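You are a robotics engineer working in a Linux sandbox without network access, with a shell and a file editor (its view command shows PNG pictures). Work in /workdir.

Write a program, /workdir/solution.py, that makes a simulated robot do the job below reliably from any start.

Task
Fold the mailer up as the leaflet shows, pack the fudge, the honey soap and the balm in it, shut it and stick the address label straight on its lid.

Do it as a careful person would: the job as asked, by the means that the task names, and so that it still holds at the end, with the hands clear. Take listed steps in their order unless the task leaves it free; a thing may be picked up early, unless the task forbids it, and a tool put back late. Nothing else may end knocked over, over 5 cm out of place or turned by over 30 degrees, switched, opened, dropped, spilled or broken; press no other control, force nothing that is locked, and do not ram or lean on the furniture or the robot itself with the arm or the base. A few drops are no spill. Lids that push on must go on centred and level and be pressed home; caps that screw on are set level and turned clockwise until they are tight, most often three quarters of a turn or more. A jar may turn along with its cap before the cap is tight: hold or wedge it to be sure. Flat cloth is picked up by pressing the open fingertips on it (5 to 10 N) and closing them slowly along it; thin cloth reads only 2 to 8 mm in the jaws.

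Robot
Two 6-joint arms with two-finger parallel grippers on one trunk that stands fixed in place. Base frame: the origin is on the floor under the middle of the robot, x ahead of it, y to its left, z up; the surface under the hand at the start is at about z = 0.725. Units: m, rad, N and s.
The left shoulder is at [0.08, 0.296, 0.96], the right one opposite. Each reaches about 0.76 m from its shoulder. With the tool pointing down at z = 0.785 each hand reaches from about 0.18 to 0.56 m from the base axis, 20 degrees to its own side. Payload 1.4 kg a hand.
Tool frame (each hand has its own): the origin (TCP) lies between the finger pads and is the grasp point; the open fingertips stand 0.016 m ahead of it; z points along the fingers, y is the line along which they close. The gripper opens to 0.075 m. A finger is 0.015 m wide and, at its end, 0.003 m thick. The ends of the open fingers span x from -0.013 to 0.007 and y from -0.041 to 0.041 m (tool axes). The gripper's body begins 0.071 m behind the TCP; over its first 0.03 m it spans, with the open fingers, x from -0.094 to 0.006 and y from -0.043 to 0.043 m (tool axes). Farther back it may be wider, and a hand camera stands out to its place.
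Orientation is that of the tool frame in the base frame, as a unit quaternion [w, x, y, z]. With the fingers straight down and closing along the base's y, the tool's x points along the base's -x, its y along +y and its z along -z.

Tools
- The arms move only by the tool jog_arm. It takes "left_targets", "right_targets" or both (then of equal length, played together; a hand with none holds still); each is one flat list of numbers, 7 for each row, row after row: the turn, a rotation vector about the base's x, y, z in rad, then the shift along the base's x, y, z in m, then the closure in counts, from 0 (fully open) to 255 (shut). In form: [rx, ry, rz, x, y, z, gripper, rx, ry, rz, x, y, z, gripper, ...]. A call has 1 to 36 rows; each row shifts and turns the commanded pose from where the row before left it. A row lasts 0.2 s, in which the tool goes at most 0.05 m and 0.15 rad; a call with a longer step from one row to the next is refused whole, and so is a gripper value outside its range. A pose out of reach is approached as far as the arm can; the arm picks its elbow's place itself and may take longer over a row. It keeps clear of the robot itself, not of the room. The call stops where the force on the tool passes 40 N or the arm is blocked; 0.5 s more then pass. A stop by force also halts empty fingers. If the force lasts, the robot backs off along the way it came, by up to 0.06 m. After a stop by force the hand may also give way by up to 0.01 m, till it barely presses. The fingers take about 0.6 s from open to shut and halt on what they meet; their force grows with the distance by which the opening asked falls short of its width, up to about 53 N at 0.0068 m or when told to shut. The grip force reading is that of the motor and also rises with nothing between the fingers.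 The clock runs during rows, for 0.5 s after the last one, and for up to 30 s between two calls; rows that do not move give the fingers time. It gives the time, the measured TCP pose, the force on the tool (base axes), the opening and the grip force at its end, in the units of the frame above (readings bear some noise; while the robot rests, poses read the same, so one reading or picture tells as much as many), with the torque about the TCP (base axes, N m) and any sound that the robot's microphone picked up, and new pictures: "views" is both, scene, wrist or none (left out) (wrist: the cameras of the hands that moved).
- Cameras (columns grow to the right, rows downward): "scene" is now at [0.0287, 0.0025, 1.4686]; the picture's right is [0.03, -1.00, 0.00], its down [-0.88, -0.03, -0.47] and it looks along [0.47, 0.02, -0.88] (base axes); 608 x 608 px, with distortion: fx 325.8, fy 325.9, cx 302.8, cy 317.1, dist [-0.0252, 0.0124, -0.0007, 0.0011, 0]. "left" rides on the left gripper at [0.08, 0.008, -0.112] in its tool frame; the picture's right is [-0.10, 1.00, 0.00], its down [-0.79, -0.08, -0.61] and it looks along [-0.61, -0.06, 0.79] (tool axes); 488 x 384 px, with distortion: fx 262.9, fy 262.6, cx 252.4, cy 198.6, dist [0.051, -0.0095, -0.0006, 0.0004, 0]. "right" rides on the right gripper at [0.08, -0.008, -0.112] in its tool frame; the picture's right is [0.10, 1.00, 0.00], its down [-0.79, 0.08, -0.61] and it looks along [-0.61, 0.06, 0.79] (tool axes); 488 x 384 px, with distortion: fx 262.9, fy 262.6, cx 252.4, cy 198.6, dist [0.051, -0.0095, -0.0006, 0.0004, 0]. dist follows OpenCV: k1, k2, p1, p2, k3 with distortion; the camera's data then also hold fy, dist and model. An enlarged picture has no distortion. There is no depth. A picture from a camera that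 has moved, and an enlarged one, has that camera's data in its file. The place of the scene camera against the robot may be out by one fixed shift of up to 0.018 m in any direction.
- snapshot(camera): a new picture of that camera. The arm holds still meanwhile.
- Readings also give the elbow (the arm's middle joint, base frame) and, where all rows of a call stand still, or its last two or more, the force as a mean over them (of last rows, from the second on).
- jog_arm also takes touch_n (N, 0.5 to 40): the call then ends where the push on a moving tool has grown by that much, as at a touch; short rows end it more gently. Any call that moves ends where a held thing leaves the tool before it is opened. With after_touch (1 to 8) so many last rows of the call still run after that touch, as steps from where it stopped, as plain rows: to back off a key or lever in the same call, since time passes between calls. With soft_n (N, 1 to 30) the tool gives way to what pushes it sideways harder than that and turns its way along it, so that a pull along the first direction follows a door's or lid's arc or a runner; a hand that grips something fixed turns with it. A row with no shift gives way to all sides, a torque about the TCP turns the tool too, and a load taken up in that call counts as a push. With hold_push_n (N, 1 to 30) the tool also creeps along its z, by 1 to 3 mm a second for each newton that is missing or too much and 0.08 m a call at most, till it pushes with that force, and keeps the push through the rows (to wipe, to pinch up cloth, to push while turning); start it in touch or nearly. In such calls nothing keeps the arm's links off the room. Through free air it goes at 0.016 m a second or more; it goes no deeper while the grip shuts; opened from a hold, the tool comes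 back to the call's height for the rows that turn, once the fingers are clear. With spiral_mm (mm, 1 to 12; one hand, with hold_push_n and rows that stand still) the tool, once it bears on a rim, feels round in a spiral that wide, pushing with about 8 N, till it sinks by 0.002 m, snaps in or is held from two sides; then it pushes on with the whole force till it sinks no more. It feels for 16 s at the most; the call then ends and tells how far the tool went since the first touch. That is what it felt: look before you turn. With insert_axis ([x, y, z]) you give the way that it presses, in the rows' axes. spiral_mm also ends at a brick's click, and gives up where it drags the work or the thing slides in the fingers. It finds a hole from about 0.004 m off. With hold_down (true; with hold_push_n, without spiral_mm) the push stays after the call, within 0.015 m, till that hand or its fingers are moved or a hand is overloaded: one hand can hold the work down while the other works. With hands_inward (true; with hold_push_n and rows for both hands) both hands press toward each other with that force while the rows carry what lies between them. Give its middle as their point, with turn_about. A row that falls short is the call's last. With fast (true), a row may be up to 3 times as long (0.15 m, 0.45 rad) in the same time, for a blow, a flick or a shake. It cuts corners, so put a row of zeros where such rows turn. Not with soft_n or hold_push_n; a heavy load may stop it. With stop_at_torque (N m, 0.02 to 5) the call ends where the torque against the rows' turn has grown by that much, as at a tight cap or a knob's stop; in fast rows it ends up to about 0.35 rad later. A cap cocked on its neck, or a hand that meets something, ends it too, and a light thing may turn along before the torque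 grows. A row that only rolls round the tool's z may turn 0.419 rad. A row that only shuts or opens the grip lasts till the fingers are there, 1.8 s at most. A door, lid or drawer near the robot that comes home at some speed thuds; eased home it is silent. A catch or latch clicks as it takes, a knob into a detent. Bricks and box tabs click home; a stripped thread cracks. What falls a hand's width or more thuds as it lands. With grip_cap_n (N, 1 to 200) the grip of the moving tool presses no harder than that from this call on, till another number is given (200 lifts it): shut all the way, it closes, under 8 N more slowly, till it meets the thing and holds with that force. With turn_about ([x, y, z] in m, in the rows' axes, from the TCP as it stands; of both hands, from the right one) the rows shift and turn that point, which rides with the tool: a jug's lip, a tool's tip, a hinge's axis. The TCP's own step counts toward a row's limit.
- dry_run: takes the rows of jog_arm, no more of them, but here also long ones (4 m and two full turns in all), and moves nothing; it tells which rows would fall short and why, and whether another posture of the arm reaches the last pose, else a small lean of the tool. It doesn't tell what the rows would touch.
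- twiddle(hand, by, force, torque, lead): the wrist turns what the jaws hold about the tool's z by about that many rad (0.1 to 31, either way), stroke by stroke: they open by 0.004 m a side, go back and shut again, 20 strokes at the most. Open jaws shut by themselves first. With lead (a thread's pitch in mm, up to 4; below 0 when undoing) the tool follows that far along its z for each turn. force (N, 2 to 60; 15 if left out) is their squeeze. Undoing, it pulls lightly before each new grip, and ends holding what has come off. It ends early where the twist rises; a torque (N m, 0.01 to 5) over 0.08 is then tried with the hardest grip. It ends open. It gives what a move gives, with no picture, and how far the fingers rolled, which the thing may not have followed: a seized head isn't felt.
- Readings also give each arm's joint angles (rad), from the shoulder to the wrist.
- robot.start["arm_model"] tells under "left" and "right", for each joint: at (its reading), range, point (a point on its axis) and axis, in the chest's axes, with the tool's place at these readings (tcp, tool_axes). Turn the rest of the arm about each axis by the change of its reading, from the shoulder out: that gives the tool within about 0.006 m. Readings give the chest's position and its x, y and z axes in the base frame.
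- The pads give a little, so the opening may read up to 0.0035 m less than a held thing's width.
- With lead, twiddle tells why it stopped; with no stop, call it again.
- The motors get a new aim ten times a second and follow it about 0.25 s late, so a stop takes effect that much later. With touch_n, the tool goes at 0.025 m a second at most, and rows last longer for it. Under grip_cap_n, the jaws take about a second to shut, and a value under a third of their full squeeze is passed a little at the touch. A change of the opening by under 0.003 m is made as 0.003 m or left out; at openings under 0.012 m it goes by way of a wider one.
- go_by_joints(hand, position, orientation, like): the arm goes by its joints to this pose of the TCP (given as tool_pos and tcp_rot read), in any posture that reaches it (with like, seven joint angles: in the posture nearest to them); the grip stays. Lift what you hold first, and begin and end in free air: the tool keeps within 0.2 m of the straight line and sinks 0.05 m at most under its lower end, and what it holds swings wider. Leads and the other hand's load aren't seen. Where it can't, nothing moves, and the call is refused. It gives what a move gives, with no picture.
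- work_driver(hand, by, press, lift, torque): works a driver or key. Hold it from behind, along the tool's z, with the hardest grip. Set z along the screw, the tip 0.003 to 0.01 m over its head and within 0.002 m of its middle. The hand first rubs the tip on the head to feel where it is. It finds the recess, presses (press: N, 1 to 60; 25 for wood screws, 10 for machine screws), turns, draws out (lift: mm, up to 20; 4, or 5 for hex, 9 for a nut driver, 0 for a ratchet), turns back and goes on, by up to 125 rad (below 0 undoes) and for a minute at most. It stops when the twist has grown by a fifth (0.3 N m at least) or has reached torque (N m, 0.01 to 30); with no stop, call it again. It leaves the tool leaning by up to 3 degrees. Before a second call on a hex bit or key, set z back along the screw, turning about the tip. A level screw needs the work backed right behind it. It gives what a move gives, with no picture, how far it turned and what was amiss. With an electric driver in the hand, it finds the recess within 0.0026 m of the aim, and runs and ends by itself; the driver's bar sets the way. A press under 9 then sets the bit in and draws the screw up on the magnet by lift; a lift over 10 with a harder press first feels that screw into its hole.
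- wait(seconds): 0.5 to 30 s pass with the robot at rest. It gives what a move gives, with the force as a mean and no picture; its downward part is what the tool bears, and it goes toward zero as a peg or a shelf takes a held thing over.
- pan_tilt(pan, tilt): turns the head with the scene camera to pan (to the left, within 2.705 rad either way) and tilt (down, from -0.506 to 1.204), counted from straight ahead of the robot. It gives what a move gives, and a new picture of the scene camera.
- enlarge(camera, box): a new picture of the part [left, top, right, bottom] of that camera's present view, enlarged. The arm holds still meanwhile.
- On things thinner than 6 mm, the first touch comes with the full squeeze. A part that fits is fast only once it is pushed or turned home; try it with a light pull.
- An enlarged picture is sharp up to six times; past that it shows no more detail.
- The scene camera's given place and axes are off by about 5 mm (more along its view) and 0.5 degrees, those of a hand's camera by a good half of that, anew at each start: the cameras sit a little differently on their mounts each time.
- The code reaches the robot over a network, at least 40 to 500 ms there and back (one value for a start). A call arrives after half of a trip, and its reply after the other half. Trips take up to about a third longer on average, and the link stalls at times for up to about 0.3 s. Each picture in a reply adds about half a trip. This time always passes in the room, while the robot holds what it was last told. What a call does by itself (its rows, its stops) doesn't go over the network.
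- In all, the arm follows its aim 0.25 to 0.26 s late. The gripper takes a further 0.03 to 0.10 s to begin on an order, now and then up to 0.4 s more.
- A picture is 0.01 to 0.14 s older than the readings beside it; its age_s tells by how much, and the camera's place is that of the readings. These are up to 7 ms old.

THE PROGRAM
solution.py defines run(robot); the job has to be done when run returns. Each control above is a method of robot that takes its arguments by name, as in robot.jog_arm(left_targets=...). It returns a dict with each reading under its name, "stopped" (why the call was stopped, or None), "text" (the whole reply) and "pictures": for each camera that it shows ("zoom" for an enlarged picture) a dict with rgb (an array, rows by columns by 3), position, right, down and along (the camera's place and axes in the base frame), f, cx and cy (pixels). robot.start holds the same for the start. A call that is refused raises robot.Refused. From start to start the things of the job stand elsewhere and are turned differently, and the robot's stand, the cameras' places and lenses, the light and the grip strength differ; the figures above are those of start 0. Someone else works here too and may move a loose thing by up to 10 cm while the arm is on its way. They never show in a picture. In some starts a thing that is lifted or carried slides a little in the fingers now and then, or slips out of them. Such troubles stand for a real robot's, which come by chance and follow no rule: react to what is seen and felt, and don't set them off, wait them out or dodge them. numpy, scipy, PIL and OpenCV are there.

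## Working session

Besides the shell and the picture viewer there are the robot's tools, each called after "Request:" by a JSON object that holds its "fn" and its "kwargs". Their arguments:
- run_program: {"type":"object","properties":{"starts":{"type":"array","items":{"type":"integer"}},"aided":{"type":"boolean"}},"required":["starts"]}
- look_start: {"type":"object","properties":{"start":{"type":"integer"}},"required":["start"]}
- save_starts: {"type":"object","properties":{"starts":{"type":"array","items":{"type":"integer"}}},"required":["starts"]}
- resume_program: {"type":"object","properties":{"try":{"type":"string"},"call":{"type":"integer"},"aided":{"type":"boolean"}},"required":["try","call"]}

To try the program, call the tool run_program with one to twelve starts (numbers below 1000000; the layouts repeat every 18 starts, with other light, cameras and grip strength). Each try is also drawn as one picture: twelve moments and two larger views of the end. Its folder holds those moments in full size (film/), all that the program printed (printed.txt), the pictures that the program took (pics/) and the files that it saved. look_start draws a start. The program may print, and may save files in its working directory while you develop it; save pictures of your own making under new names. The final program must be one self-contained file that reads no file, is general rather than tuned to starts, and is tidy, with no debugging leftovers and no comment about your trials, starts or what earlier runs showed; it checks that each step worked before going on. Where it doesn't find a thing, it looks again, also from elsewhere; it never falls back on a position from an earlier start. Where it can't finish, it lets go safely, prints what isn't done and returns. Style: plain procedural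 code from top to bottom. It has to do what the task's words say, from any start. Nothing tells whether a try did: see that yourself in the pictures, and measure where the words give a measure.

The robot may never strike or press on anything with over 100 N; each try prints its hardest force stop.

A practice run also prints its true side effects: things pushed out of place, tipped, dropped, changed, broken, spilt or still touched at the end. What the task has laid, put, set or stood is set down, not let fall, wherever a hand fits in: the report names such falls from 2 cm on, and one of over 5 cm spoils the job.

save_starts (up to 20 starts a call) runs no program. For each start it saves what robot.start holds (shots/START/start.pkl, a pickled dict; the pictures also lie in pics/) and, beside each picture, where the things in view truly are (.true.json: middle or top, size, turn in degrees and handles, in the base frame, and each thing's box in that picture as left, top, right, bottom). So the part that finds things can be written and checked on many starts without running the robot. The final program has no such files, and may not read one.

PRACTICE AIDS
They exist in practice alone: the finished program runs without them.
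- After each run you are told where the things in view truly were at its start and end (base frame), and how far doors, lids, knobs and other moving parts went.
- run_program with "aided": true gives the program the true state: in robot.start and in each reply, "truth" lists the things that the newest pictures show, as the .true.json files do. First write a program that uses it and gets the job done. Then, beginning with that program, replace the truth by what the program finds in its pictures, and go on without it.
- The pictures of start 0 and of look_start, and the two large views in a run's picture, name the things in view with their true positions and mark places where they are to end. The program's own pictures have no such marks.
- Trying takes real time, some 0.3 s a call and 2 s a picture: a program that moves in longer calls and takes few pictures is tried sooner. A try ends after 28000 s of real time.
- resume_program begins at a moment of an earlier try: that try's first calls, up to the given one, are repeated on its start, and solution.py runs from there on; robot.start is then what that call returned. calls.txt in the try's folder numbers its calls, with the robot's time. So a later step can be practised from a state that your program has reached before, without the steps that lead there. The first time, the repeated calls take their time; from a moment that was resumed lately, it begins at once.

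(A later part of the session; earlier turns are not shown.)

```bash
cd /workdir; cat src/50_start.py src/60_fold.py dev/devtools.py dev/build.py dev/m.py dev/p.sh
```

```text
def park_pose(side):
    return hand((300, SIGN[side] * 480, 980), yaw=SIGN[side] * 20)


def park(*sides):
    move({side: [posture(side, park_pose(side))] for side in sides}, speed=220)


def begin(robot):
    S.clear()
    S.update(robot=robot, reply=robot.start, scene=np.eye(4))
    for side in SIDES:
        S[side] = read_arm(robot.start, side)
    move({side: [(park_pose(side), 0.0)] for side in SIDES}, speed=220)
    S["overview"] = snapshot("scene")
    blank = search_blank(S["overview"])
    if blank is None:
        raise Failed("the flat mailer was not found")
    view = close_up(apply(blank, edge_points(RIM)[0]), 15)
    T, H = locate_camera(view, blank, (20, 12, 8, 5, 3, 3))
    S["scene"] = T @ inv(view["pose"])
    S["overview"]["pose"] = T
    S["box"], S["angles"] = blank, {}


def calibration_poses(side):
    arm, sign = S[side], SIGN[side]
    wanted = [(0, 0, 0), (-60, 0, 0), (-110, 0, 0), (-90, 0, 35), (-40, -30, 0), (0, 0, -45), (0, 30, 0),
              (0, 0, 40), (50, 0, -35), (70, 0, 0), (40, -25, 0), (0, 15, -20)]
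    poses, q = [], arm["aim"]
    for yaw, pitch, roll in wanted:
        for far in (260, 300, 220, 340):
            T = hand((0, 0, 0), sign * yaw, pitch, sign * roll)
            eye = T @ arm["eye"]
            look = eye[:3, :3] @ unit((0, -0.25, 1))
            T = shift(apply(S["box"], (20, sign * 30, 0)) - far * look - eye[:3, 3]) @ T
            if T[2, 3] > TABLE + 100 and solve(arm, T, arm["at"])[1] < 0.1:
                poses.append(T)
                break
    return poses


def calibrate(side):
    arm = S[side]
    for T in calibration_poses(side):
        reply = go(side, T, speed=220, settle=1, views="wrist")
        view = view_of(reply["pictures"][side], side)
        found = locate_camera(view, S["box"])
        if found:
            arm["views"].append((view["joints"], *found))
            sizes = fit_arm(side)
    print(side, len(arm["views"]), np.round(sizes, 1), np.round(np.degrees(arm["error"][:9]), 2), np.round(arm["error"][9:12], 1), np.round(arm["error"][15:], 1))
    park(side)


# ---------------------------------------------------------------- ways of handling card

def rest_angle(greatest):
    """Where a crease comes back to after it has been held at this angle."""
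    return 0.626 * greatest - 4.0


def finger_at(T, finger, width):
    """The hand's pose that brings the inner tip of one finger (+1 on the tool's y side, else -1) to T."""
    return T @ shift(0, -finger * width / 2, 0)


def pause(seconds):
    S["reply"] = S["robot"].wait(seconds=seconds)


def steer(side, goal, axes=(1, 1, 1), rounds=2, most=25.0, **options):
    """Leads the soft arm on until its fingertips are truly at the goal along these axes."""
    for _ in range(rounds):
        miss = (goal[:3, 3] - tip(side)[:3, 3]) * axes
        if np.linalg.norm(miss) < 0.7:
            break
        go(side, shift(miss * min(1, most / np.linalg.norm(miss))) @ aim(side), speed=50, **options)


def on(name, angle, point):
    """Where a point given on the flat blank lies in the mailer's frame, when its panel is folded by this angle."""
    return apply(panel_pose(name, {**S["angles"], name: angle}), point)


FINGERS = np.array([(x, y * np.interp(h, (0, 15, 28, 42, 58), (3, 5, 8, 13, 19)), -h) for h in range(0, 60, 2) for y in (-1, 1)
                    for x in np.linspace(7, -4 - 0.97 * h, 8)])


def touching(name, angle, point, T, face=-1):
    """The shut hand, turned as T, with its tips at a point of a panel folded by this angle and backed off till it only touches.

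    The point is given on the flat blank; face is -1 for the panel's outside and +1 for its inside.
    """
    panel = S["box"] @ panel_pose(name, {**S["angles"], name: angle})
    T = pose(T, apply(panel, (*point, CARD / 2)))
    p = apply(inv(panel) @ T, FINGERS)
    outline = PANELS[name][3].astype(np.float32)
    over = np.array([cv2.pointPolygonTest(outline, (float(u), float(v)), False) >= 0 for u, v, _ in p])
    return shift(panel[:3, 2] * face * (CARD / 2 - np.min(face * (p[over, 2] - CARD / 2)))) @ T


def from_side(side, p, behind, above, spin=0.0):
    """The hand reaching in to p from its own side, its wrist swung by these angles towards the lid and upwards."""
    sign = SIGN[side]
    return S["box"] @ hand(p, -sign * behind, 0, -sign * (90 - above)) @ turn(Z, sign * spin)


def bear_down(side, spot, load):
    """From just above a spot, sets the fingertips on it and presses straight down with about this force."""
    lead({side: shift(0, 0, 7) @ spot}, speed=40, settle=1)
    sag, free = S[side]["aim"] - joints(side), force(side)[2]
    go(side, loaded(side, spot, -0.5 * load * Z, sag), speed=40, settle=1)
    spot = shift(0, 0, tip(side)[2, 3] - spot[2, 3]) @ spot
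    asked = 0.8 * load
    for _ in range(3):
        go(side, loaded(side, spot, -asked * Z, sag), speed=40, settle=2)
        missing = load - (force(side)[2] - free)
        print("     bear", asked, force(side), (tip(side) - spot)[:3, 3])
        if abs(missing) < 2 + 0.1 * load:
            break
        asked += np.clip(missing, -8, 8)


def ease_off(*sides, rise=60):
    """Lets the arms' springs relax and lifts the hands."""
    move({side: [shift(0, 0, aim(side)[2, 3] - tip(side)[2, 3]) @ tip(side), shift(0, 0, 8) @ tip(side)] for side in sides}, speed=40)
    move({side: [shift(0, 0, rise) @ aim(side)] for side in sides}, speed=200)


def drag(goal, spots):
    """Slides the mailer over the table under the fingertips of both hands."""
    move({side: [(posture(side, S["box"] @ shift(0, 0, 90) @ spots[side]), 0.0)] for side in SIDES}, speed=220)
    move({side: [S["box"] @ shift(0, 0, 5) @ spots[side]] for side in SIDES}, speed=150, settle=1)
    for side in SIDES:
        bear_down(side, S["box"] @ spots[side], 9)
    carry = goal @ inv(S["box"])
    ends = {side: carry @ tip(side) for side in SIDES}
    move({side: [shift(ends[side][:3, 3] - tip(side)[:3, 3]) @ aim(side)] for side in SIDES}, speed=60, settle=1)
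    for _ in range(2):
        move({side: [shift((ends[side][:3, 3] - tip(side)[:3, 3]) * (1, 1, 0)) @ aim(side)] for side in SIDES}, speed=60, settle=1)
    ease_off(*SIDES)
    S["box"] = blend(S["box"], goal, 0.85)


def lead(goals, share=1.0, **options):
    """Goes to poses against a load, ahead of them by as much as the soft joints are now behind."""
    paths = {}
    for side, T in goals.items():
        q, short = solve(S[side], T, joints(side))
        if short > 8:
            raise Failed(f"the {side} hand cannot reach {np.round(T[:3, 3])}")
        paths[side] = [q + share * (S[side]["aim"] - joints(side))]
    return move(paths, **{"speed": 80, **options})


def hold(side, spot, load, above=80):
    """Presses the shut fingers on a spot of the mailer, which follows them as far as they slide."""
    travel(side, shift(0, 0, above) @ spot, 0.0)
    go(side, shift(0, 0, 14) @ spot, settle=1)
    bear_down(side, spot, load)
    S["box"] = shift((tip(side) - spot)[:3, 3] * (1, 1, 0)) @ S["box"]


def loaded(side, T, push, sag, point=(0, 0, 0)):
    """Joint aims that make the soft arm rest at T while a point of the hand pushes with this force (N). sag is its lag in free air."""
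    q, short = solve(S[side], T, joints(side))
    if short > 8:
        raise Failed(f"the {side} hand cannot reach {np.round(T[:3, 3])}")
    now, points, axes = chain(S[side], q)
    return q + sag + np.cross(axes, (apply(now, point) - points) / 1e3) @ push / STIFFNESS


def lift_edge(side, edge, yaw, pitch, sign, length, angle):
    """Raises a flat panel by pushing on its edge and lifting, till its crease keeps a bend. Tells whether the edge stayed on.

    The fingers lean outwards and push to the hand's left (sign +1) or right (-1).
    """
    inward = sign * vec(-np.sin(np.radians(yaw)), np.cos(np.radians(yaw)), 0)
    push = S["box"][:3, :3] @ inward

    def at(depth, height):
        return S["box"] @ hand(vec(*edge, height) + depth * inward, yaw, pitch, sign * 15)

    def place():
        p = (inv(S["box"]) @ tip(side))[:3, 3] - (*edge, 0)
        return p @ inward, p[2]

    go(side, at(-8, 14), settle=1)
    lead({side: at(-8, 7)}, speed=40, settle=1)
    sag = S[side]["aim"] - joints(side); st("above", side)
    go(side, loaded(side, at(-8, 1), -3 * Z, sag), speed=30, settle=1); st("down", side)
    ground = place()[1]
    for ahead, down in ((4, 7), (9, 12), (9, 8), (9, 4), (9, 0), (9, -3)):
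        go(side, loaded(side, at(-1, ground), ahead * push - down * Z, sag), speed=30, settle=1); st((ahead, down), side)
    wz("a0", side)
    depth = place()[0]
    for a in np.radians((4, 8, 12, 18, 24, 30, 36)):
        go(side, loaded(side, at(depth + length * (1 - np.cos(a)), ground + length * np.sin(a)), 9 * push + 3 * Z, sag), speed=30); st(round(np.degrees(a)), side)
    held = np.linalg.norm((aim(side) - tip(side))[:2, 3]) > 10
    if held:
        pause(2.5)
    go(side, at(-14, length * np.sin(a)), speed=60)
    return held


# ---------------------------------------------------------------- DEV ONLY
import pickle, base64, zlib
np.set_printoptions(precision=1, suppress=True, linewidth=220)
class Counting:
    def __init__(self, robot, n): self.r, self.n, self.start, self.Refused, self.truth = robot, n, robot.start, robot.Refused, {}
    def __getattr__(self, name):
        def f(**kw):
            self.n += 1
            out = getattr(self.r, name)(**kw)
            if out.get("truth"): self.truth.update({t["name"]: t for t in out["truth"]}); self.fresh = {t["name"]: t for t in out["truth"]}
            if out.get("stopped"): print("   [stop]", self.n, str(out["stopped"])[:150])
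            for k, v in out.items():
                if "out of reach" in k: print("   [SHORT]", self.n, k[:5], v[:150])
            if name in ("jog_arm", "wait"):
                for line in out["text"].split("\n"):
                    if not re.match(r"t:|left[_ ]|right[_ ]|chest|head pan|stops so far|stopped|truth|picture", line) and line.strip(): print("   [note]", self.n, line[:160])
            return out
        return f
def mark(name):
    st = {k: v for k, v in S.items() if k != "robot"}
    st["reply"] = {k: v for k, v in st["reply"].items() if k != "pictures"}
    st["overview"] = dict(st["overview"], rgb=np.zeros((608, 608, 0)), yellow=None)
    pickle.dump((S["robot"].n, st), open(f"state_{name}.pkl", "wb"))
    print("MARK", name, "call", S["robot"].n, "t", S["reply"]["t"])
def restore(robot):
    n, st = pickle.loads(zlib.decompress(base64.b64decode(STATE)))
    S.clear(); S.update(st); S["robot"] = Counting(robot, n)
SHORT = {"front wall": "F", "back wall": "B", "lid": "L", "tuck flap": "T", "front ear": "fe", "back ear": "be", "outer wall": "o", "wall top": "t", "inner wall": "i", "lid wing": "w"}
def truth(tag="", look=True):
    if look:
        close_up(apply(S["box"], [(-130, -200, 0), (-130, 200, 0), (200, 200, 150), (200, -200, 150)]))
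    out = []
    for n, t in sorted(getattr(S["robot"], "fresh", {}).items()):
        if "now" in t:
            n = n[7:]; pre = ""
            for sd in SIDES:
                if n.startswith(sd): pre = sd[0].upper(); n = n[len(sd) + 1:]
            if abs(t["now"]) > 0.6: out.append(f"{pre}{SHORT.get(n, n)}={t['now']:.0f}")
        elif n == "mailer": out.insert(0, f"box{[round(1e3 * c) for c in t['centre']]},{t['yaw']:.0f},{t['tilt']}")
    print("T", S["robot"].n, tag, " ".join(out))
def rep(side, tag=""):
    B = inv(S["box"])
    print(" ", S["robot"].n, tag, side, "tip", (B @ tip(side))[:3, 3], "aim", (B @ aim(side))[:3, 3], "F", B[:3, :3] @ force(side), "w", round(opening(side), 1))

def show(tag=""):
    B = S["box"]
    print("  SEEN", tag, B[:2, 3], round(heading(B), 1), {k: round(v) for k, v in S["angles"].items() if abs(v) > 0.5})
def overlay(name, view=None):
    view = view or close_up(np.vstack([corners(n, S["box"], S["angles"]) for n in PANELS]), 12)
    im = view["rgb"].astype(np.uint8).copy()
    for n in PANELS:
        c = project(view, corners(n, S["box"], S["angles"])); k = len(c) // 2
        cv2.polylines(im, [np.round(c[k:] * 16).astype(np.int32)], True, (255, 0, 0), 1, cv2.LINE_AA, 4)
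    cv2.imwrite(name + ".png", im[..., ::-1])
def photo(name, camera=None):
    v = snapshot(camera) if camera else close_up(apply(S["box"], [(-130, -170, 0), (-130, 170, 0), (120, 170, 150), (120, -170, 150)]))
    cv2.imwrite(name + ".png", v["rgb"].astype(np.uint8)[..., ::-1])
def side_hand(p, az, el, spin=0): return hand(p, -az, 0, -(90 - el)) @ turn(Z, spin)
def shove(name, to, yaw_to):
    snapshot("scene"); t = S["robot"].fresh[name]
    p = vec(1e3 * t["centre"][0] + 21, 1e3 * t["centre"][1] - 1.5, TABLE + 4)
    yaw = wrap(t["yaw"], 180)
    pitch = next(a for a in (0, 10, 20, 30, 40) if posture("left", hand(p + 70 * Z, yaw, a)) is not None)
    G, D = hand(p, yaw, pitch), hand((*to, TABLE + 5), yaw_to, pitch)
    travel("left", shift(0, 0, 70) @ G, OPEN); go("left", G, settle=1); go("left", 30.0, grip_cap_n=6, settle=4)
    go("left", shift(0, 0, 70) @ G, shift(0, 0, 70) @ D, D, OPEN, shift(0, 0, 70) @ D); go("left", 0.0, grip_cap_n=200)
def st(t, *sides):
    B = inv(S["box"])
    print("  ", t, *[f"{s[0].upper()} {(B @ tip(s))[:3, 3]} aim{(B @ aim(s))[:3, 3]} F{B[:3, :3] @ force(s)}" for s in sides], end=" "); truth()
def wz(name, side, box=(190, 110, 310, 200)):
    im = S["robot"].enlarge(camera=side, box=list(box))["pictures"]["zoom"]["rgb"]
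    cv2.imwrite(name + ".png", im[..., :3][..., ::-1])
def zoom(name, *pts, margin=10):
    v = close_up(apply(S["box"], pts), margin)
    cv2.imwrite(name + ".png", v["rgb"].astype(np.uint8)[..., ::-1])
#!/usr/bin/env python3
"""build.py EXPERIMENT [RUN MARK]  -> solution.py"""
import sys,glob,pickle,zlib,base64
src=''.join(open(f).read() for f in sorted(glob.glob('/workdir/src/*.py')))
if sys.argv[1]=='final': open('/workdir/solution.py','w').write(src);sys.exit()
src+=open('/workdir/dev/devtools.py').read()
if len(sys.argv)>2:
    d=glob.glob(f'/workdir/runs/{sys.argv[2]}*')[0]
    b=open(f'{d}/state_{sys.argv[3]}.pkl','rb').read()
    src+='STATE=%r\n'%base64.b64encode(zlib.compress(b));print('resume',d.split('/')[-1],'call',pickle.loads(b)[0])
src+=open(f'/workdir/dev/{sys.argv[1]}.py').read()
compile(src,'s','exec')
open('/workdir/solution.py','w').write(src)
#!/usr/bin/env python3
"""montage: m.py out cols size run pics..."""
import sys,glob
from PIL import Image,ImageDraw
cols=int(sys.argv[1]);size=int(sys.argv[2]);fs=[]
last=sorted(glob.glob('/workdir/runs/*'))[-1]
for a in sys.argv[3:]:
    if a.startswith('r='): last=glob.glob('/workdir/runs/'+a[2:]+'*')[0];continue
    fs+=sorted(glob.glob(a if '/' in a else last+'/pics/'+a+'.png') or glob.glob(last+'/'+a+'.png'))
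rows=(len(fs)+cols-1)//cols
ims=[Image.open(f).convert('RGB') for f in fs]
h=max(int(size*i.height/i.width) for i in ims)
W=Image.new('RGB',(cols*size,rows*h))
for i,(f,im) in enumerate(zip(fs,ims)):
    im=im.resize((size,int(size*im.height/im.width)),Image.LANCZOS);ImageDraw.Draw(im).text((3,3),f.split('/')[-1],fill=(255,0,255))
    W.paste(im,((i%cols)*size,(i//cols)*h))
W.save('/workdir/pics/m.png');print(len(fs),W.size)
#!/bin/bash
# print the last run's output, short
d=$(ls -d /workdir/runs/* | tail -1); grep -v "^truly" $d/printed.txt | cut -c1-${2:-210} | head -${1:-70}
```

```bash
cd /workdir; for f in x6 keep_front keep_ears x10 x11d x11f off; do echo "#### $f"; cat dev/$f.py; done
```

```text
#### x6
def front_wall():
    s, o = "right", "left"
    travel(s, S["box"] @ hand((-130, -40, 90), 90, 5, -15), 0.0)
    hold(o, S["box"] @ hand((15, 45, CARD), -90, 14, 0), 22)
    print("held", lift_edge(s, (-118.7, -40), 90, 5, -1, 62, 36)); st("lifted", s, o); mark("flift")
    B = S["box"]
    def at(th):
        lean = np.interp(th, (20, 70, 150), (22, 30, 48))
        face = np.radians(lean - 8)
        p = on("front", th, (-118.7, -40, 0)) + 15 * vec(np.sin(face), 0, -np.cos(face)) - 4.5 * X if th < 70 else on("front", th, (-103.5, -40, -3))
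        return B @ hand((p[0], p[1], max(p[2], 5)), 90, 10, -lean)
    go(s, B @ shift(-15, 0, 0) @ inv(B) @ at(18), speed=60, settle=1); st("down", s)
    for th in (25, 40, 55, 72, 88, 102, 115, 127, 137, 145, 147):
        lead({s: at(th)}); st(th, s)
    pause(6); st("held", s, o); photo("f")
    go(s, at(120), at(90), at(72), shift(-15, 0, 80) @ at(72), speed=80); st("free", s)
    ease_off(o); park(*SIDES)
    S["angles"].update(front=85)
    print(look_at_mailer()); show(); truth(); overlay("ov")
def run(robot):
    restore(robot)
    s, o = "left", "right"
    ease_off(o, rise=20)
    hold(o, S["box"] @ hand((-32, -5, CARD), 90, 17, -17), 22, 25)
    for th, r, az, el in [(50, 68, 12, 15), (70, 60, 12, 15), (88, 55, 10, 20), (102, 53, 10, 25), (114, 52, 10, 30), (126, 52, 8, 35), (137, 52, 6, 38), (146, 52, 4, 40), (154, 52, 4, 40), (156, 52, 4, 40)]:
        lead({s: from_side(s, on("back", th, (56.5 + r, 74, -5)), az, el)})
    pause(6); st("held", s, o); photo("b")
    go(s, *[from_side(s, on("back", th, (110, v, -5)), 10, el) for th, v, el in ((110, 74, 30), (75, 74, 17), (75, 170, 17))], speed=80); st("free", s, o)
    ease_off(o); go(s, shift(0, 0, 100) @ aim(s)); park(*SIDES)
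    S["angles"].update(back=85, lid=-25)
    print(look_at_mailer(back=10, lid=20)); show(); mark("back")
    drag(shift(405, 25, TABLE), {s: hand((-5, SIGN[s] * 125, CARD), -SIGN[s] * 90, 14) for s in SIDES}); park(*SIDES)
    print(look_at_mailer()); show(); mark("far")
    front_wall(); mark("front")
#### keep_front
def rock(side, angle):
    def spot(rho):
        a, b = apply(turn(Y, rho, (57, 0, 0)) @ panel_pose("lid", S["angles"]), [(119, SIGN[side] * 20, 4.5), (229, SIGN[side] * 20, 4.5)])
        return S["box"] @ hand(a + (b - a) * (126 - a[0]) / (b[0] - a[0]), -SIGN[side] * 45, 30)
    travel(side, shift(-30, 0, 30) @ spot(0), 0.0)
    go(side, spot(-2), settle=1); st("above", side)
    for rho in (8, 16, 22, angle):
        lead({side: spot(rho)}, speed=50, settle=1); st(rho, side)
def run(robot):
    restore(robot)
    s, o = "right", "left"
    def pusher(p, lean):
        return S["box"] @ hand((p[0], -25, p[2]), 90, 10, -lean)
    travel(s, pusher((-140, 0, 60), 15), 0.0)
    rock(o, 27)
    go(s, pusher((-135, 0, 14), 20), pusher((-106, 0, 12), 27), speed=80, settle=1)
    bear_down(s, pusher((-104, 0, 0), 27), 5); st("under", s); photo("b")
    go(o, shift(-30, 0, 70) @ aim(o), speed=60, settle=1); st("released", s)
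    H = S["box"] @ hand((10, -15, CARD), -90, 22, 0)
    travel(o, shift(0, 0, 100) @ H, 0.0)
    mark("under")
    go(o, shift(0, 0, 20) @ H, settle=1); st("holder above", s, o)
    bear_down(o, H, 25); st("holder down", s, o)
    print(look_at_mailer(front=25)); show(); overlay("ov0")
    mark("held")
    def at(th):
        lean = np.interp(th, (20, 70, 150), (27, 30, 48))
        face = np.radians(lean - 8)
        p = on("front", th, (-118.7, 0, 0)) + 18 * vec(np.sin(face), 0, -np.cos(face)) - 4.5 * X if th < 70 else on("front", th, (-103.5, 0, -3))
        return pusher((p[0], 0, max(p[2], 5)), lean)
    for th in (30, 42, 55, 72, 88, 102, 115, 127, 137, 145, 150, 152):
        lead({s: at(th)}); st(th, s)
    pause(6); st("held", s, o); photo("f")
    go(s, at(120), at(90), at(72), shift(-15, 0, 80) @ at(72), speed=80); st("free", s)
    ease_off(o); park(*SIDES)
    S["angles"].update(front=85, back=70)
    print(look_at_mailer()); show(); truth(); overlay("ov"); mark("front")
#### keep_ears
def ear(side, wall):
    name, sign = f"{side} {wall} ear", SIGN[side]
    u = -86 if wall == "front" else 86
    way = {"front": ((-15, -85, 30, 15), (10, -70, 40, 5), (40, -45, 45, -10), (70, -20, 40, -25), (95, 0, 30, -35), (120, 0, 22, -42), (135, 0, 18, -45), (150, 0, 15, -45)),
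           "back": ((-25, -10, 20, -45), (10, -20, 35, -35), (40, -30, 45, -30), (70, -30, 45, -30), (95, -30, 45, -30), (120, -30, 45, -30), (135, -30, 45, -30), (150, -30, 45, -30))}[wall]
    poses = [touching(name, e, (u, sign * 130), S["box"] @ hand((0, 0, 0), sign * y, p, sign * r)) for e, y, p, r in way]
    up = shift(0, 0, 70)
    out = shift(S["box"][:3, :3] @ vec(0, sign * 30, 0))
    travel(side, up @ out @ poses[0], 0.0); st("over", side)
    go(side, out @ poses[0], poses[0], speed=100, settle=1); st("at", side)
    for (e, *_), T in zip(way[1:], poses[1:]):
        lead({side: T}, settle=0); st(e, side)
    pause(4); st("held", side); photo(name.replace(" ", "_"))
    go(side, poses[5], poses[4], poses[3], up @ poses[3], speed=100); st("free", side, OTHER[side])
    S["angles"][name] = 88
def run(robot):
    restore(robot)
    s, o = "left", "right"
    hold(o, S["box"] @ hand((-10, -25, CARD), 30, 14), 20); st("hold", o)
    print(look_at_mailer()); show()
    ear(s, "front"); mark("lfe")
    print(look_at_mailer()); show()
    ear(s, "back")
    ease_off(o); park(*SIDES)
    print(look_at_mailer()); show(); truth(); overlay("ov"); mark("lears")
#### x10
def handle_pose(side, angle=90.0):
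    return turn(Y, angle - 90, (-56.5, 0, CARD / 2)) @ hand((-56.5, SIGN[side] * 40, 25), -SIGN[side] * 90, 25)
def take_handle(side):
    G = S["box"] @ handle_pose(side, S["angles"]["front"])
    travel(side, shift(0, 0, 40) @ G @ shift(0, 0, -45), 36.0)
    go(side, G @ shift(0, 0, -45), G, speed=100, settle=1)
    lead({side: G}, settle=1); st("around", side)
    S[side]["sag"] = S[side]["aim"] - joints(side)
    go(side, 0.0, settle=3); st("gripped", side); print(opening(side), S["reply"][side + "_gripper_force"])
    S["angles"]["front"] = 90.0
def press_handle(side, load, tilt=0.0):
    lift = turn(X, -SIGN[side] * tilt, (0, SIGN[side] * 93, 0))
    return loaded(side, S["box"] @ lift @ handle_pose(side), -load * Z, S[side]["sag"])
def span(side, upper, lower, u=-10.0, pitch=10.0):
    """The hand with one inner fingertip at each of two points (v, w)."""
    sign = SIGN[side]
    d = np.subtract(upper, lower); v, w = np.add(upper, lower) / 2
    above = np.degrees(np.arctan2(-d[0], d[1]))
    return S["box"] @ shift(u, sign * v, w) @ turn(X, -sign * (90 - above)) @ hand((0, 0, 0), 0, pitch), min(OPEN, np.linalg.norm(d))
def run(robot):
    restore(robot)
    s, o = "left", "right"
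    S["angles"]["front"] = 76
    take_handle(o)
    go(o, press_handle(o, 0), speed=40, settle=1); st("upright", o)
    go(o, press_handle(o, 12), speed=40, settle=1); st("pressed", o); photo("a")
    mark("handle")
    # nudge the back wall
    def nudge(th, v=74, back=5): return from_side(s, on("back", th, (105, v, -back)), 10, 20)
    travel(s, shift(0, 0, 30) @ nudge(58, 170), 0.0); 
    go(s, nudge(58, 150), nudge(58), speed=100, settle=1); st("behind", s)
    for th in (78, 90, 93): lead({s: nudge(th)}, settle=1); st(th, s, o)
    go(s, nudge(72), nudge(72, 170), speed=100); st("nudged", s)
    mark("nudged")
    go(o, press_handle(o, 0, 7), speed=40, settle=1); st("tilted", o)
    def under(r, th, el): return from_side(s, (-15, 93.4 + r * np.cos(np.radians(th)), 1.5 + r * np.sin(np.radians(th))), -8, el)
    go(s, shift(0, 0, 100) @ aim(s)); travel(s, shift(0, 0, 70) @ under(155, 3, 33))
    go(s, under(155, 3, 33), speed=100, settle=1); lead({s: under(112, 3.5, 33)}, settle=1); st("under", s); photo("b")
    go(o, press_handle(o, 14), speed=40, settle=1); st("lowered", s, o)
    mark("under")
    for th, el in ((15, 28), (30, 22), (45, 17), (60, 15), (72, 15)):
        lead({s: under(112, th, el)}); st(th, s, o)
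    photo("c")
    mark("raised")
#### x11d
def handle_pose(side, angle=90.0):
    return turn(Y, angle - 90, (-56.5, 0, CARD / 2)) @ hand((-56.5, SIGN[side] * 40, 25), -SIGN[side] * 90, 25)
def take_handle(side):
    G = S["box"] @ handle_pose(side, S["angles"]["front"])
    travel(side, shift(0, 0, 40) @ G @ shift(0, 0, -45), 36.0)
    go(side, G @ shift(0, 0, -45), G, speed=100, settle=1)
    lead({side: G}, settle=1); st("around", side)
    S[side]["sag"] = S[side]["aim"] - joints(side)
    go(side, 0.0, settle=3); st("gripped", side); print(opening(side), S["reply"][side + "_gripper_force"])
    S["angles"]["front"] = 90.0
def press_handle(side, load, tilt=0.0):
    lift = turn(X, -SIGN[side] * tilt, (0, SIGN[side] * 93, 0))
    return loaded(side, S["box"] @ lift @ handle_pose(side), -load * Z, S[side]["sag"])
def span(side, upper, lower, u=-10.0, pitch=10.0):
    """The hand with one inner fingertip at each of two points (v, w)."""
    sign = SIGN[side]
    d = np.subtract(upper, lower); v, w = np.add(upper, lower) / 2
    above = np.degrees(np.arctan2(-d[0], d[1]))
    return S["box"] @ shift(u, sign * v, w) @ turn(X, -sign * (90 - above)) @ hand((0, 0, 0), 0, pitch), min(OPEN, np.linalg.norm(d))


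def ang():
    close_up(apply(S["box"], [(-130, -200, 0), (200, 200, 150)])); t = S["robot"].truth
    return [t["mailer left " + n]["now"] for n in ("outer wall", "wall top", "inner wall")], t["mailer front wall"]["now"], t["mailer back wall"]["now"], np.array(t["mailer"]["centre"]) * 1e3
def run(robot):
    restore(robot)
    s, o = "left", "right"
    def grip(outer, top, inner, r, low, u, pitch):
        a = {"left outer": outer, "left top": top, "left inner": inner}
        up = apply(panel_pose("left inner", a), (0, 163.1 + r, -0.5))[1:]
        lo = apply(panel_pose("left outer", a), (0, 93.4 + low, -0.5))[1:]
        return span(s, up, lo, u, pitch)
    for k, args in enumerate(((91,42,20,46,40,5,22),(91,55,38,46,34,18,33),(91,68,50,46,28,28,42),(91,78,66,46,25,33,47),(91,77,86,46,22,35,47),(90,72,102,46,21,35,47),(90,70,110,46,20,35,47))):
        T, w = grip(*args)
        q, short = solve(S[s], T, joints(s))
        go(s, (q + S[s]["aim"] - joints(s), max(w, 13)), speed=60, settle=1); rep(s, args[:3]); print("      ", ang())
    photo("p1"); mark("roll")
    go(s, 0.0, grip_cap_n=12, settle=4); rep(s, "squeezed"); print("      ", ang(), S["reply"]["left_gripper_force"])
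    for d in (4, 4, 4, 4, 3, 3, 3):
        go(s, shift(0, 0, -d) @ aim(s), speed=20, settle=1); rep(s, "down"); print("      ", ang())
        if force(s)[2] > 30: break
    photo("p2"); mark("pressed")
    go(s, shift(0, 0, 12) @ aim(s), 40.0, settle=2, speed=40); rep(s, "opened"); print("      ", ang())
#### x11f
def handle_pose(side, angle=90.0):
    return turn(Y, angle - 90, (-56.5, 0, CARD / 2)) @ hand((-56.5, SIGN[side] * 40, 25), -SIGN[side] * 90, 25)
def take_handle(side):
    G = S["box"] @ handle_pose(side, S["angles"]["front"])
    travel(side, shift(0, 0, 40) @ G @ shift(0, 0, -45), 36.0)
    go(side, G @ shift(0, 0, -45), G, speed=100, settle=1)
    lead({side: G}, settle=1); st("around", side)
    S[side]["sag"] = S[side]["aim"] - joints(side)
    go(side, 0.0, settle=3); st("gripped", side); print(opening(side), S["reply"][side + "_gripper_force"])
    S["angles"]["front"] = 90.0
def press_handle(side, load, tilt=0.0):
    lift = turn(X, -SIGN[side] * tilt, (0, SIGN[side] * 93, 0))
    return loaded(side, S["box"] @ lift @ handle_pose(side), -load * Z, S[side]["sag"])
def span(side, upper, lower, u=-10.0, pitch=10.0):
    """The hand with one inner fingertip at each of two points (v, w)."""
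    sign = SIGN[side]
    d = np.subtract(upper, lower); v, w = np.add(upper, lower) / 2
    above = np.degrees(np.arctan2(-d[0], d[1]))
    return S["box"] @ shift(u, sign * v, w) @ turn(X, -sign * (90 - above)) @ hand((0, 0, 0), 0, pitch), min(OPEN, np.linalg.norm(d))


def ang():
    close_up(apply(S["box"], [(-130, -200, 0), (200, 200, 150)])); t = S["robot"].truth
    return [t["mailer left " + n]["now"] for n in ("outer wall", "wall top", "inner wall")], t["mailer front wall"]["now"], t["mailer back wall"]["now"], np.array(t["mailer"]["centre"]) * 1e3

def run(robot):
    restore(robot)
    s, o = "left", "right"
    print(np.degrees(S[s]["aim"] - joints(s)), S["reply"]["left_torque"], np.degrees(joints(s)))
    for cap in (8, 6, 4, 2):
        go(s, 0.0, grip_cap_n=cap, settle=4); rep(s, cap); print("      ", ang(), S["reply"]["left_gripper_force"])
    for d in (4, 4, 4):
        go(s, shift(0, 0, -d) @ aim(s), speed=20, settle=1); rep(s, "down"); print("      ", ang(), np.degrees(S[s]["aim"] - joints(s)), S["reply"]["left_torque"])
        if force(s)[2] > 30: break
    go(s, 16.0, settle=2); rep(s, "opened"); print("      ", ang())
    go(s, 30.0, settle=2); rep(s, "opened"); print("      ", ang())
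    go(s, tip(s), settle=2, speed=30); rep(s, "relaxed"); print("      ", ang())
    go(s, shift(0, 0, 20) @ tip(s), settle=2, speed=30); rep(s, "up"); print("      ", ang())
#### off
"""offline: exec this to get the source, arms of start 0 and clearance checks"""
import sys,pickle,json,glob
exec(''.join(open(f).read() for f in sorted(glob.glob('/workdir/src/*.py'))))
np.set_printoptions(precision=1, suppress=True, linewidth=220)
_st=pickle.load(open('/workdir/shots/0/start.pkl','rb'))
for _s in SIDES: S[_s]=read_arm(_st,_s)
def line(a,b,r,step=8):
    a,b=vec(*a),vec(*b);n=int(np.linalg.norm(b-a)/step)+2
    return [(*(a+(b-a)*t),r) for t in np.linspace(0,1,n)]
def hand_balls(w):
    out={}
    for nm,sg in(('fA',-1),('fB',1)):
        P=[]
        for h in list(range(1,30,4))+list(range(30,75,6)):
            t=np.interp(h,[0,15,28,42,58,68],[3,5,8,13,19,24]);xb=np.interp(h,[0,20,40,60,70],[-4,-24,-42,-62,-95])
            for y in(1,t-1): P+=line((6,sg*(w/2+y),-h),(xb+1,sg*(w/2+y),-h),1,6)
        out[nm]=np.array(P)
    hw=max(43,w/2+24);P=[]
    for y in np.linspace(-43+12,43-12,6):P+=line((-88,y,-88),(-6,y,-88),12)
    for sg in(-1,1):P+=line((-93,sg*(hw-7),-78),(-1,sg*(hw-7),-78),7)
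    out['plate']=np.array(P)
    out['motor']=np.array(line((-44,0,-110),(-44,0,-185),31)+line((-82,0,-105),(-82,0,-115),15))
    out['cam']=np.array(line((-15,0,-139),(86,0,-135),5)+[(86,0,-135,18)])
    return out
def balls(side,q,w):
    T,pts,ax=chain(S[side],q)
    out={k:np.c_[apply(T,v[:,:3]),v[:,3]] for k,v in hand_balls(w).items()}
    c=apply(T,(-44,0,-183));o=-ax[4]
    out['wrist']=np.array(line(c+30*o,c+62*o,35)+line(c+45*o,pts[3],38))
    out['fore']=np.array(line(pts[3],pts[2],40,15));out['upper']=np.array(line(pts[2],pts[1],42,15))
    return out
def poly_dist(P,poly):
    a=poly;b=np.roll(poly,-1,0);d=b-a
    t=np.clip(((P[:,None]-a)*d).sum(2)/((d*d).sum(1)+1e-9),0,1)
    dist=np.linalg.norm(P[:,None]-(a+t[...,None]*d),axis=2).min(1)
    cross=((a[:,1]>P[:,None,1])!=(b[:,1]>P[:,None,1]))&(P[:,None,0]<a[:,0]+(P[:,None,1]-a[:,1])*d[:,0]/(d[:,1]+1e-9))
    return np.where(cross.sum(1)%2==1,0,dist)
MARG={'cam':15,'plate':9,'motor':15,'fA':17,'fB':17,'wrist':0,'fore':0}
def gaps(side,T,w,box,angles,skip=(),other=None,q0=None):
    q,e=solve(S[side],T,S[side]['at'] if q0 is None else q0)
    if e>1: return {'UNREACH':-e},q
    lo,hi=S[side]['range'].T;m=np.degrees(np.minimum(q-lo,hi-q))
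    G={f'j{m.argmin()+1}':m.min()}
    B=balls(side,q,w)
    P=np.vstack([v for k,v in B.items() if k not in('upper',)]);names=np.array(sum([[k]*len(v) for k,v in B.items() if k!='upper'],[]))
    fing=(names=='fA')|(names=='fB')
    def put(tag,d):
        i=d.argmin();G[f'{names[i]}-{tag}']=d[i]
    put('table',P[:,2]-P[:,3]-TABLE+fing*15)
    put('robot',np.hypot(np.maximum(P[:,0]-151,0),np.maximum(np.abs(P[:,2]-827)-20,0))-P[:,3]-np.array([MARG[k] for k in names]))
    for nm in PANELS if angles is not None else ():
        L=apply(inv(box@panel_pose(nm,angles)),P[:,:3])
        d=np.hypot(poly_dist(L[:,:2],PANELS[nm][3]),np.maximum(np.abs(L[:,2]-1.5)-1.5,0))-P[:,3]
        put(nm,d+fing*(100 if nm in skip else 5))
    if other is not None:
        os_=OTHER[side];key=other[0].tobytes()
        if key not in _oc:
            qo,_=solve(S[os_],other[0],S[os_]['at']);O=balls(os_,qo,other[1]);_oc[key]=(np.vstack(list(O.values())),sum([[k]*len(v) for k,v in O.items()],[]))
        O,on_=_oc[key]
        D=cdist(P[:,:3],O[:,:3])-P[:,None,3]-O[None,:,3];i,j=np.unravel_index(D.argmin(),D.shape)
        G[f'{names[i]}/{on_[j]}']=D[i,j]-OM
    return G,q
_oc={};OM=15
from scipy.spatial.distance import cdist
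def report(side,T,w,box,angles,skip=(),other=None,margin=15,q0=None):
    G,q=gaps(side,T,w,box,angles,skip,other,q0)
    return ', '.join(f'{k} {v:.0f}' for i,(k,v) in enumerate(sorted(G.items(),key=lambda kv:kv[1])) if v<margin or i==0),q
```

View /workdir/start0/pics/000_scene.png

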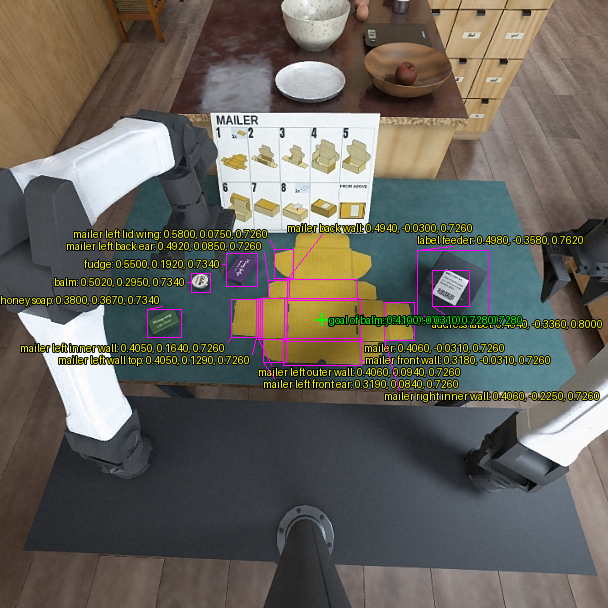

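```bash
cd /workdir; cat dev/x5.py dev/layouts.py; python dev/layouts.py 2>&1 | head -60; ls runs | tail -30; ls pics | head -50
```

```text
def hold(o, H, load):
    travel(o, shift(0, 0, 80) @ H, 0.0); go(o, shift(0, 0, 5) @ H, settle=1)
    bear_down(o, H, load)
    S["box"] = shift((tip(o) - H)[:3, 3] * (1, 1, 0)) @ S["box"]
def run(robot):
    restore(robot)
    global rep
    rep = lambda *a: None
    s, o = "left", "right"
    shove("fudge", (330, 460), 0); park(s)
    look_at_mailer(); show(); mark("clear")
    H = S["box"] @ hand((-25, -5, CARD), 90, 15, -8)
    hold(o, H, 24); B = S["box"]
    low = lambda p, az, el, spin=0: finger_at(B @ side_hand(p, az, el, spin), 1, OPEN)
    P = low((178, 146, 5), 0, 23)
    travel(s, shift(0, 20, 60) @ P, OPEN); go(s, P, settle=1); steer(s, P); st("ready", s); mark("ready")
    go(s, low((178, 100, 5), 0, 23), speed=60, settle=1); st("under", s)
    go(s, low((175, 96, 25), 0, 15), speed=60, settle=1); st("lift", s); photo("a")
    for th, v, el, spin in [(25, 78, 14, 10), (45, 74, 14, 25), (65, 74, 14, 40)]:
        p = apply(panel_pose("back", {"back": th}), (56.5 + 110, v, 0))
        go(s, low(p, 0, el, spin), speed=60, settle=1); st(th, s); photo(f"c{th:03d}")
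    mark("first")
import sys,pickle,json,glob
src=''.join(open(f).read() for f in sorted(glob.glob('/workdir/src/*.py')));exec(src)
ims=[]
for n in range(18):
    st=pickle.load(open(f'/workdir/shots/{n}/start.pkl','rb'))
    S['scene']=np.eye(4)
    v=view_of(st['pictures']['scene'],'scene')
    xs=np.arange(850,50,-3.0);ys=np.arange(600,-600,-3.0)
    im=from_above(v,v['rgb'],shift(0,0,TABLE),xs,ys).astype(np.uint8).copy()
    for x in range(100,850,100): im[int((850-x)/3),::4]=(255,0,0) if x!=400 else (255,255,255)
    for y in range(-500,600,100): im[::4,int((600-y)/3)]=(255,0,0) if y else (255,255,255)
    cv2.putText(im,str(n),(4,18),0,0.6,(255,0,255),2)
    ims.append(im)
    th={t['name']:t for t in json.load(open(f'/workdir/shots/{n}/pics/000_scene.true.json'))['things']}
    print(n,*[f"{k[:6]}({th[k]['centre'][0]*1e3:.0f},{th[k]['centre'][1]*1e3:.0f},{th[k]['yaw']:.0f})" for k in ('mailer','label feeder','fudge','honey soap','balm') if k in th])
ims+= [ims[0]*0]*2
cv2.imwrite('/workdir/pics/m.png',np.vstack([np.hstack(ims[i:i+4]) for i in range(0,20,4)])[...,::-1])
0 mailer(406,-31,-90) label (498,-358,-123) fudge(550,192,158) honey (380,367,-55) balm(502,295,175)
1 mailer(337,-8,-115) fudge(491,413,173) honey (326,395,41) balm(422,311,-79)
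2 mailer(371,-30,-70) fudge(318,319,156) honey (419,416,41) balm(516,304,-77)
3 mailer(273,-121,-97) fudge(429,136,-81) honey (207,241,128) balm(360,410,176)
4 mailer(419,44,-95) fudge(510,509,154) honey (605,284,11) balm(405,397,101)
5 mailer(306,-28,-120) fudge(445,267,16) honey (288,272,141) balm(500,152,79)
6 mailer(248,53,-102) fudge(497,289,-84) honey (257,349,101) balm(320,455,98)
7 mailer(317,-15,-88) fudge(572,225,-130) honey (409,222,0) balm(288,313,-154)
8 mailer(393,75,-116) fudge(512,471,-160) honey (350,381,-101) balm(550,348,62)
9 mailer(238,126,-107) fudge(485,291,-143) honey (392,468,-57) balm(295,441,144)
10 mailer(356,37,-87) fudge(516,345,92) honey (426,271,115) balm(246,252,143)
11 mailer(336,-63,-81) fudge(367,269,179) honey (537,207,-98) balm(405,376,-27)
12 mailer(326,-1,-81) fudge(499,432,77) honey (437,315,29) balm(325,306,-103)
13 mailer(360,-66,-65) fudge(376,374,-60) honey (568,225,23) balm(228,334,83)
14 mailer(449,-126,-76) fudge(533,338,-161) honey (599,113,-142) balm(445,208,59)
15 mailer(299,44,-106) fudge(525,278,-86) honey (402,307,-36) balm(206,425,22)
16 mailer(351,-7,-115) fudge(506,278,34) honey (253,307,83) balm(331,482,98)
17 mailer(371,65,-106) fudge(630,260,62) honey (499,432,93) balm(287,353,31)
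035_start0
036_start0
037_start0
038_start0
039_start0
040_start0
041_start0
042_start0
043_start0
044_start0
045_start0
046_start0
047_start0
048_start0
049_start0
050_start0
051_start0
052_start0
053_start0
054_start0
055_start0
056_start0
057_start0
058_start0
059_start0
060_start0
061_start0
062_start0
062_start1
062_start2
blank.png
leaf.png
m.png
ov0.png
ov1.png
rect.png
```

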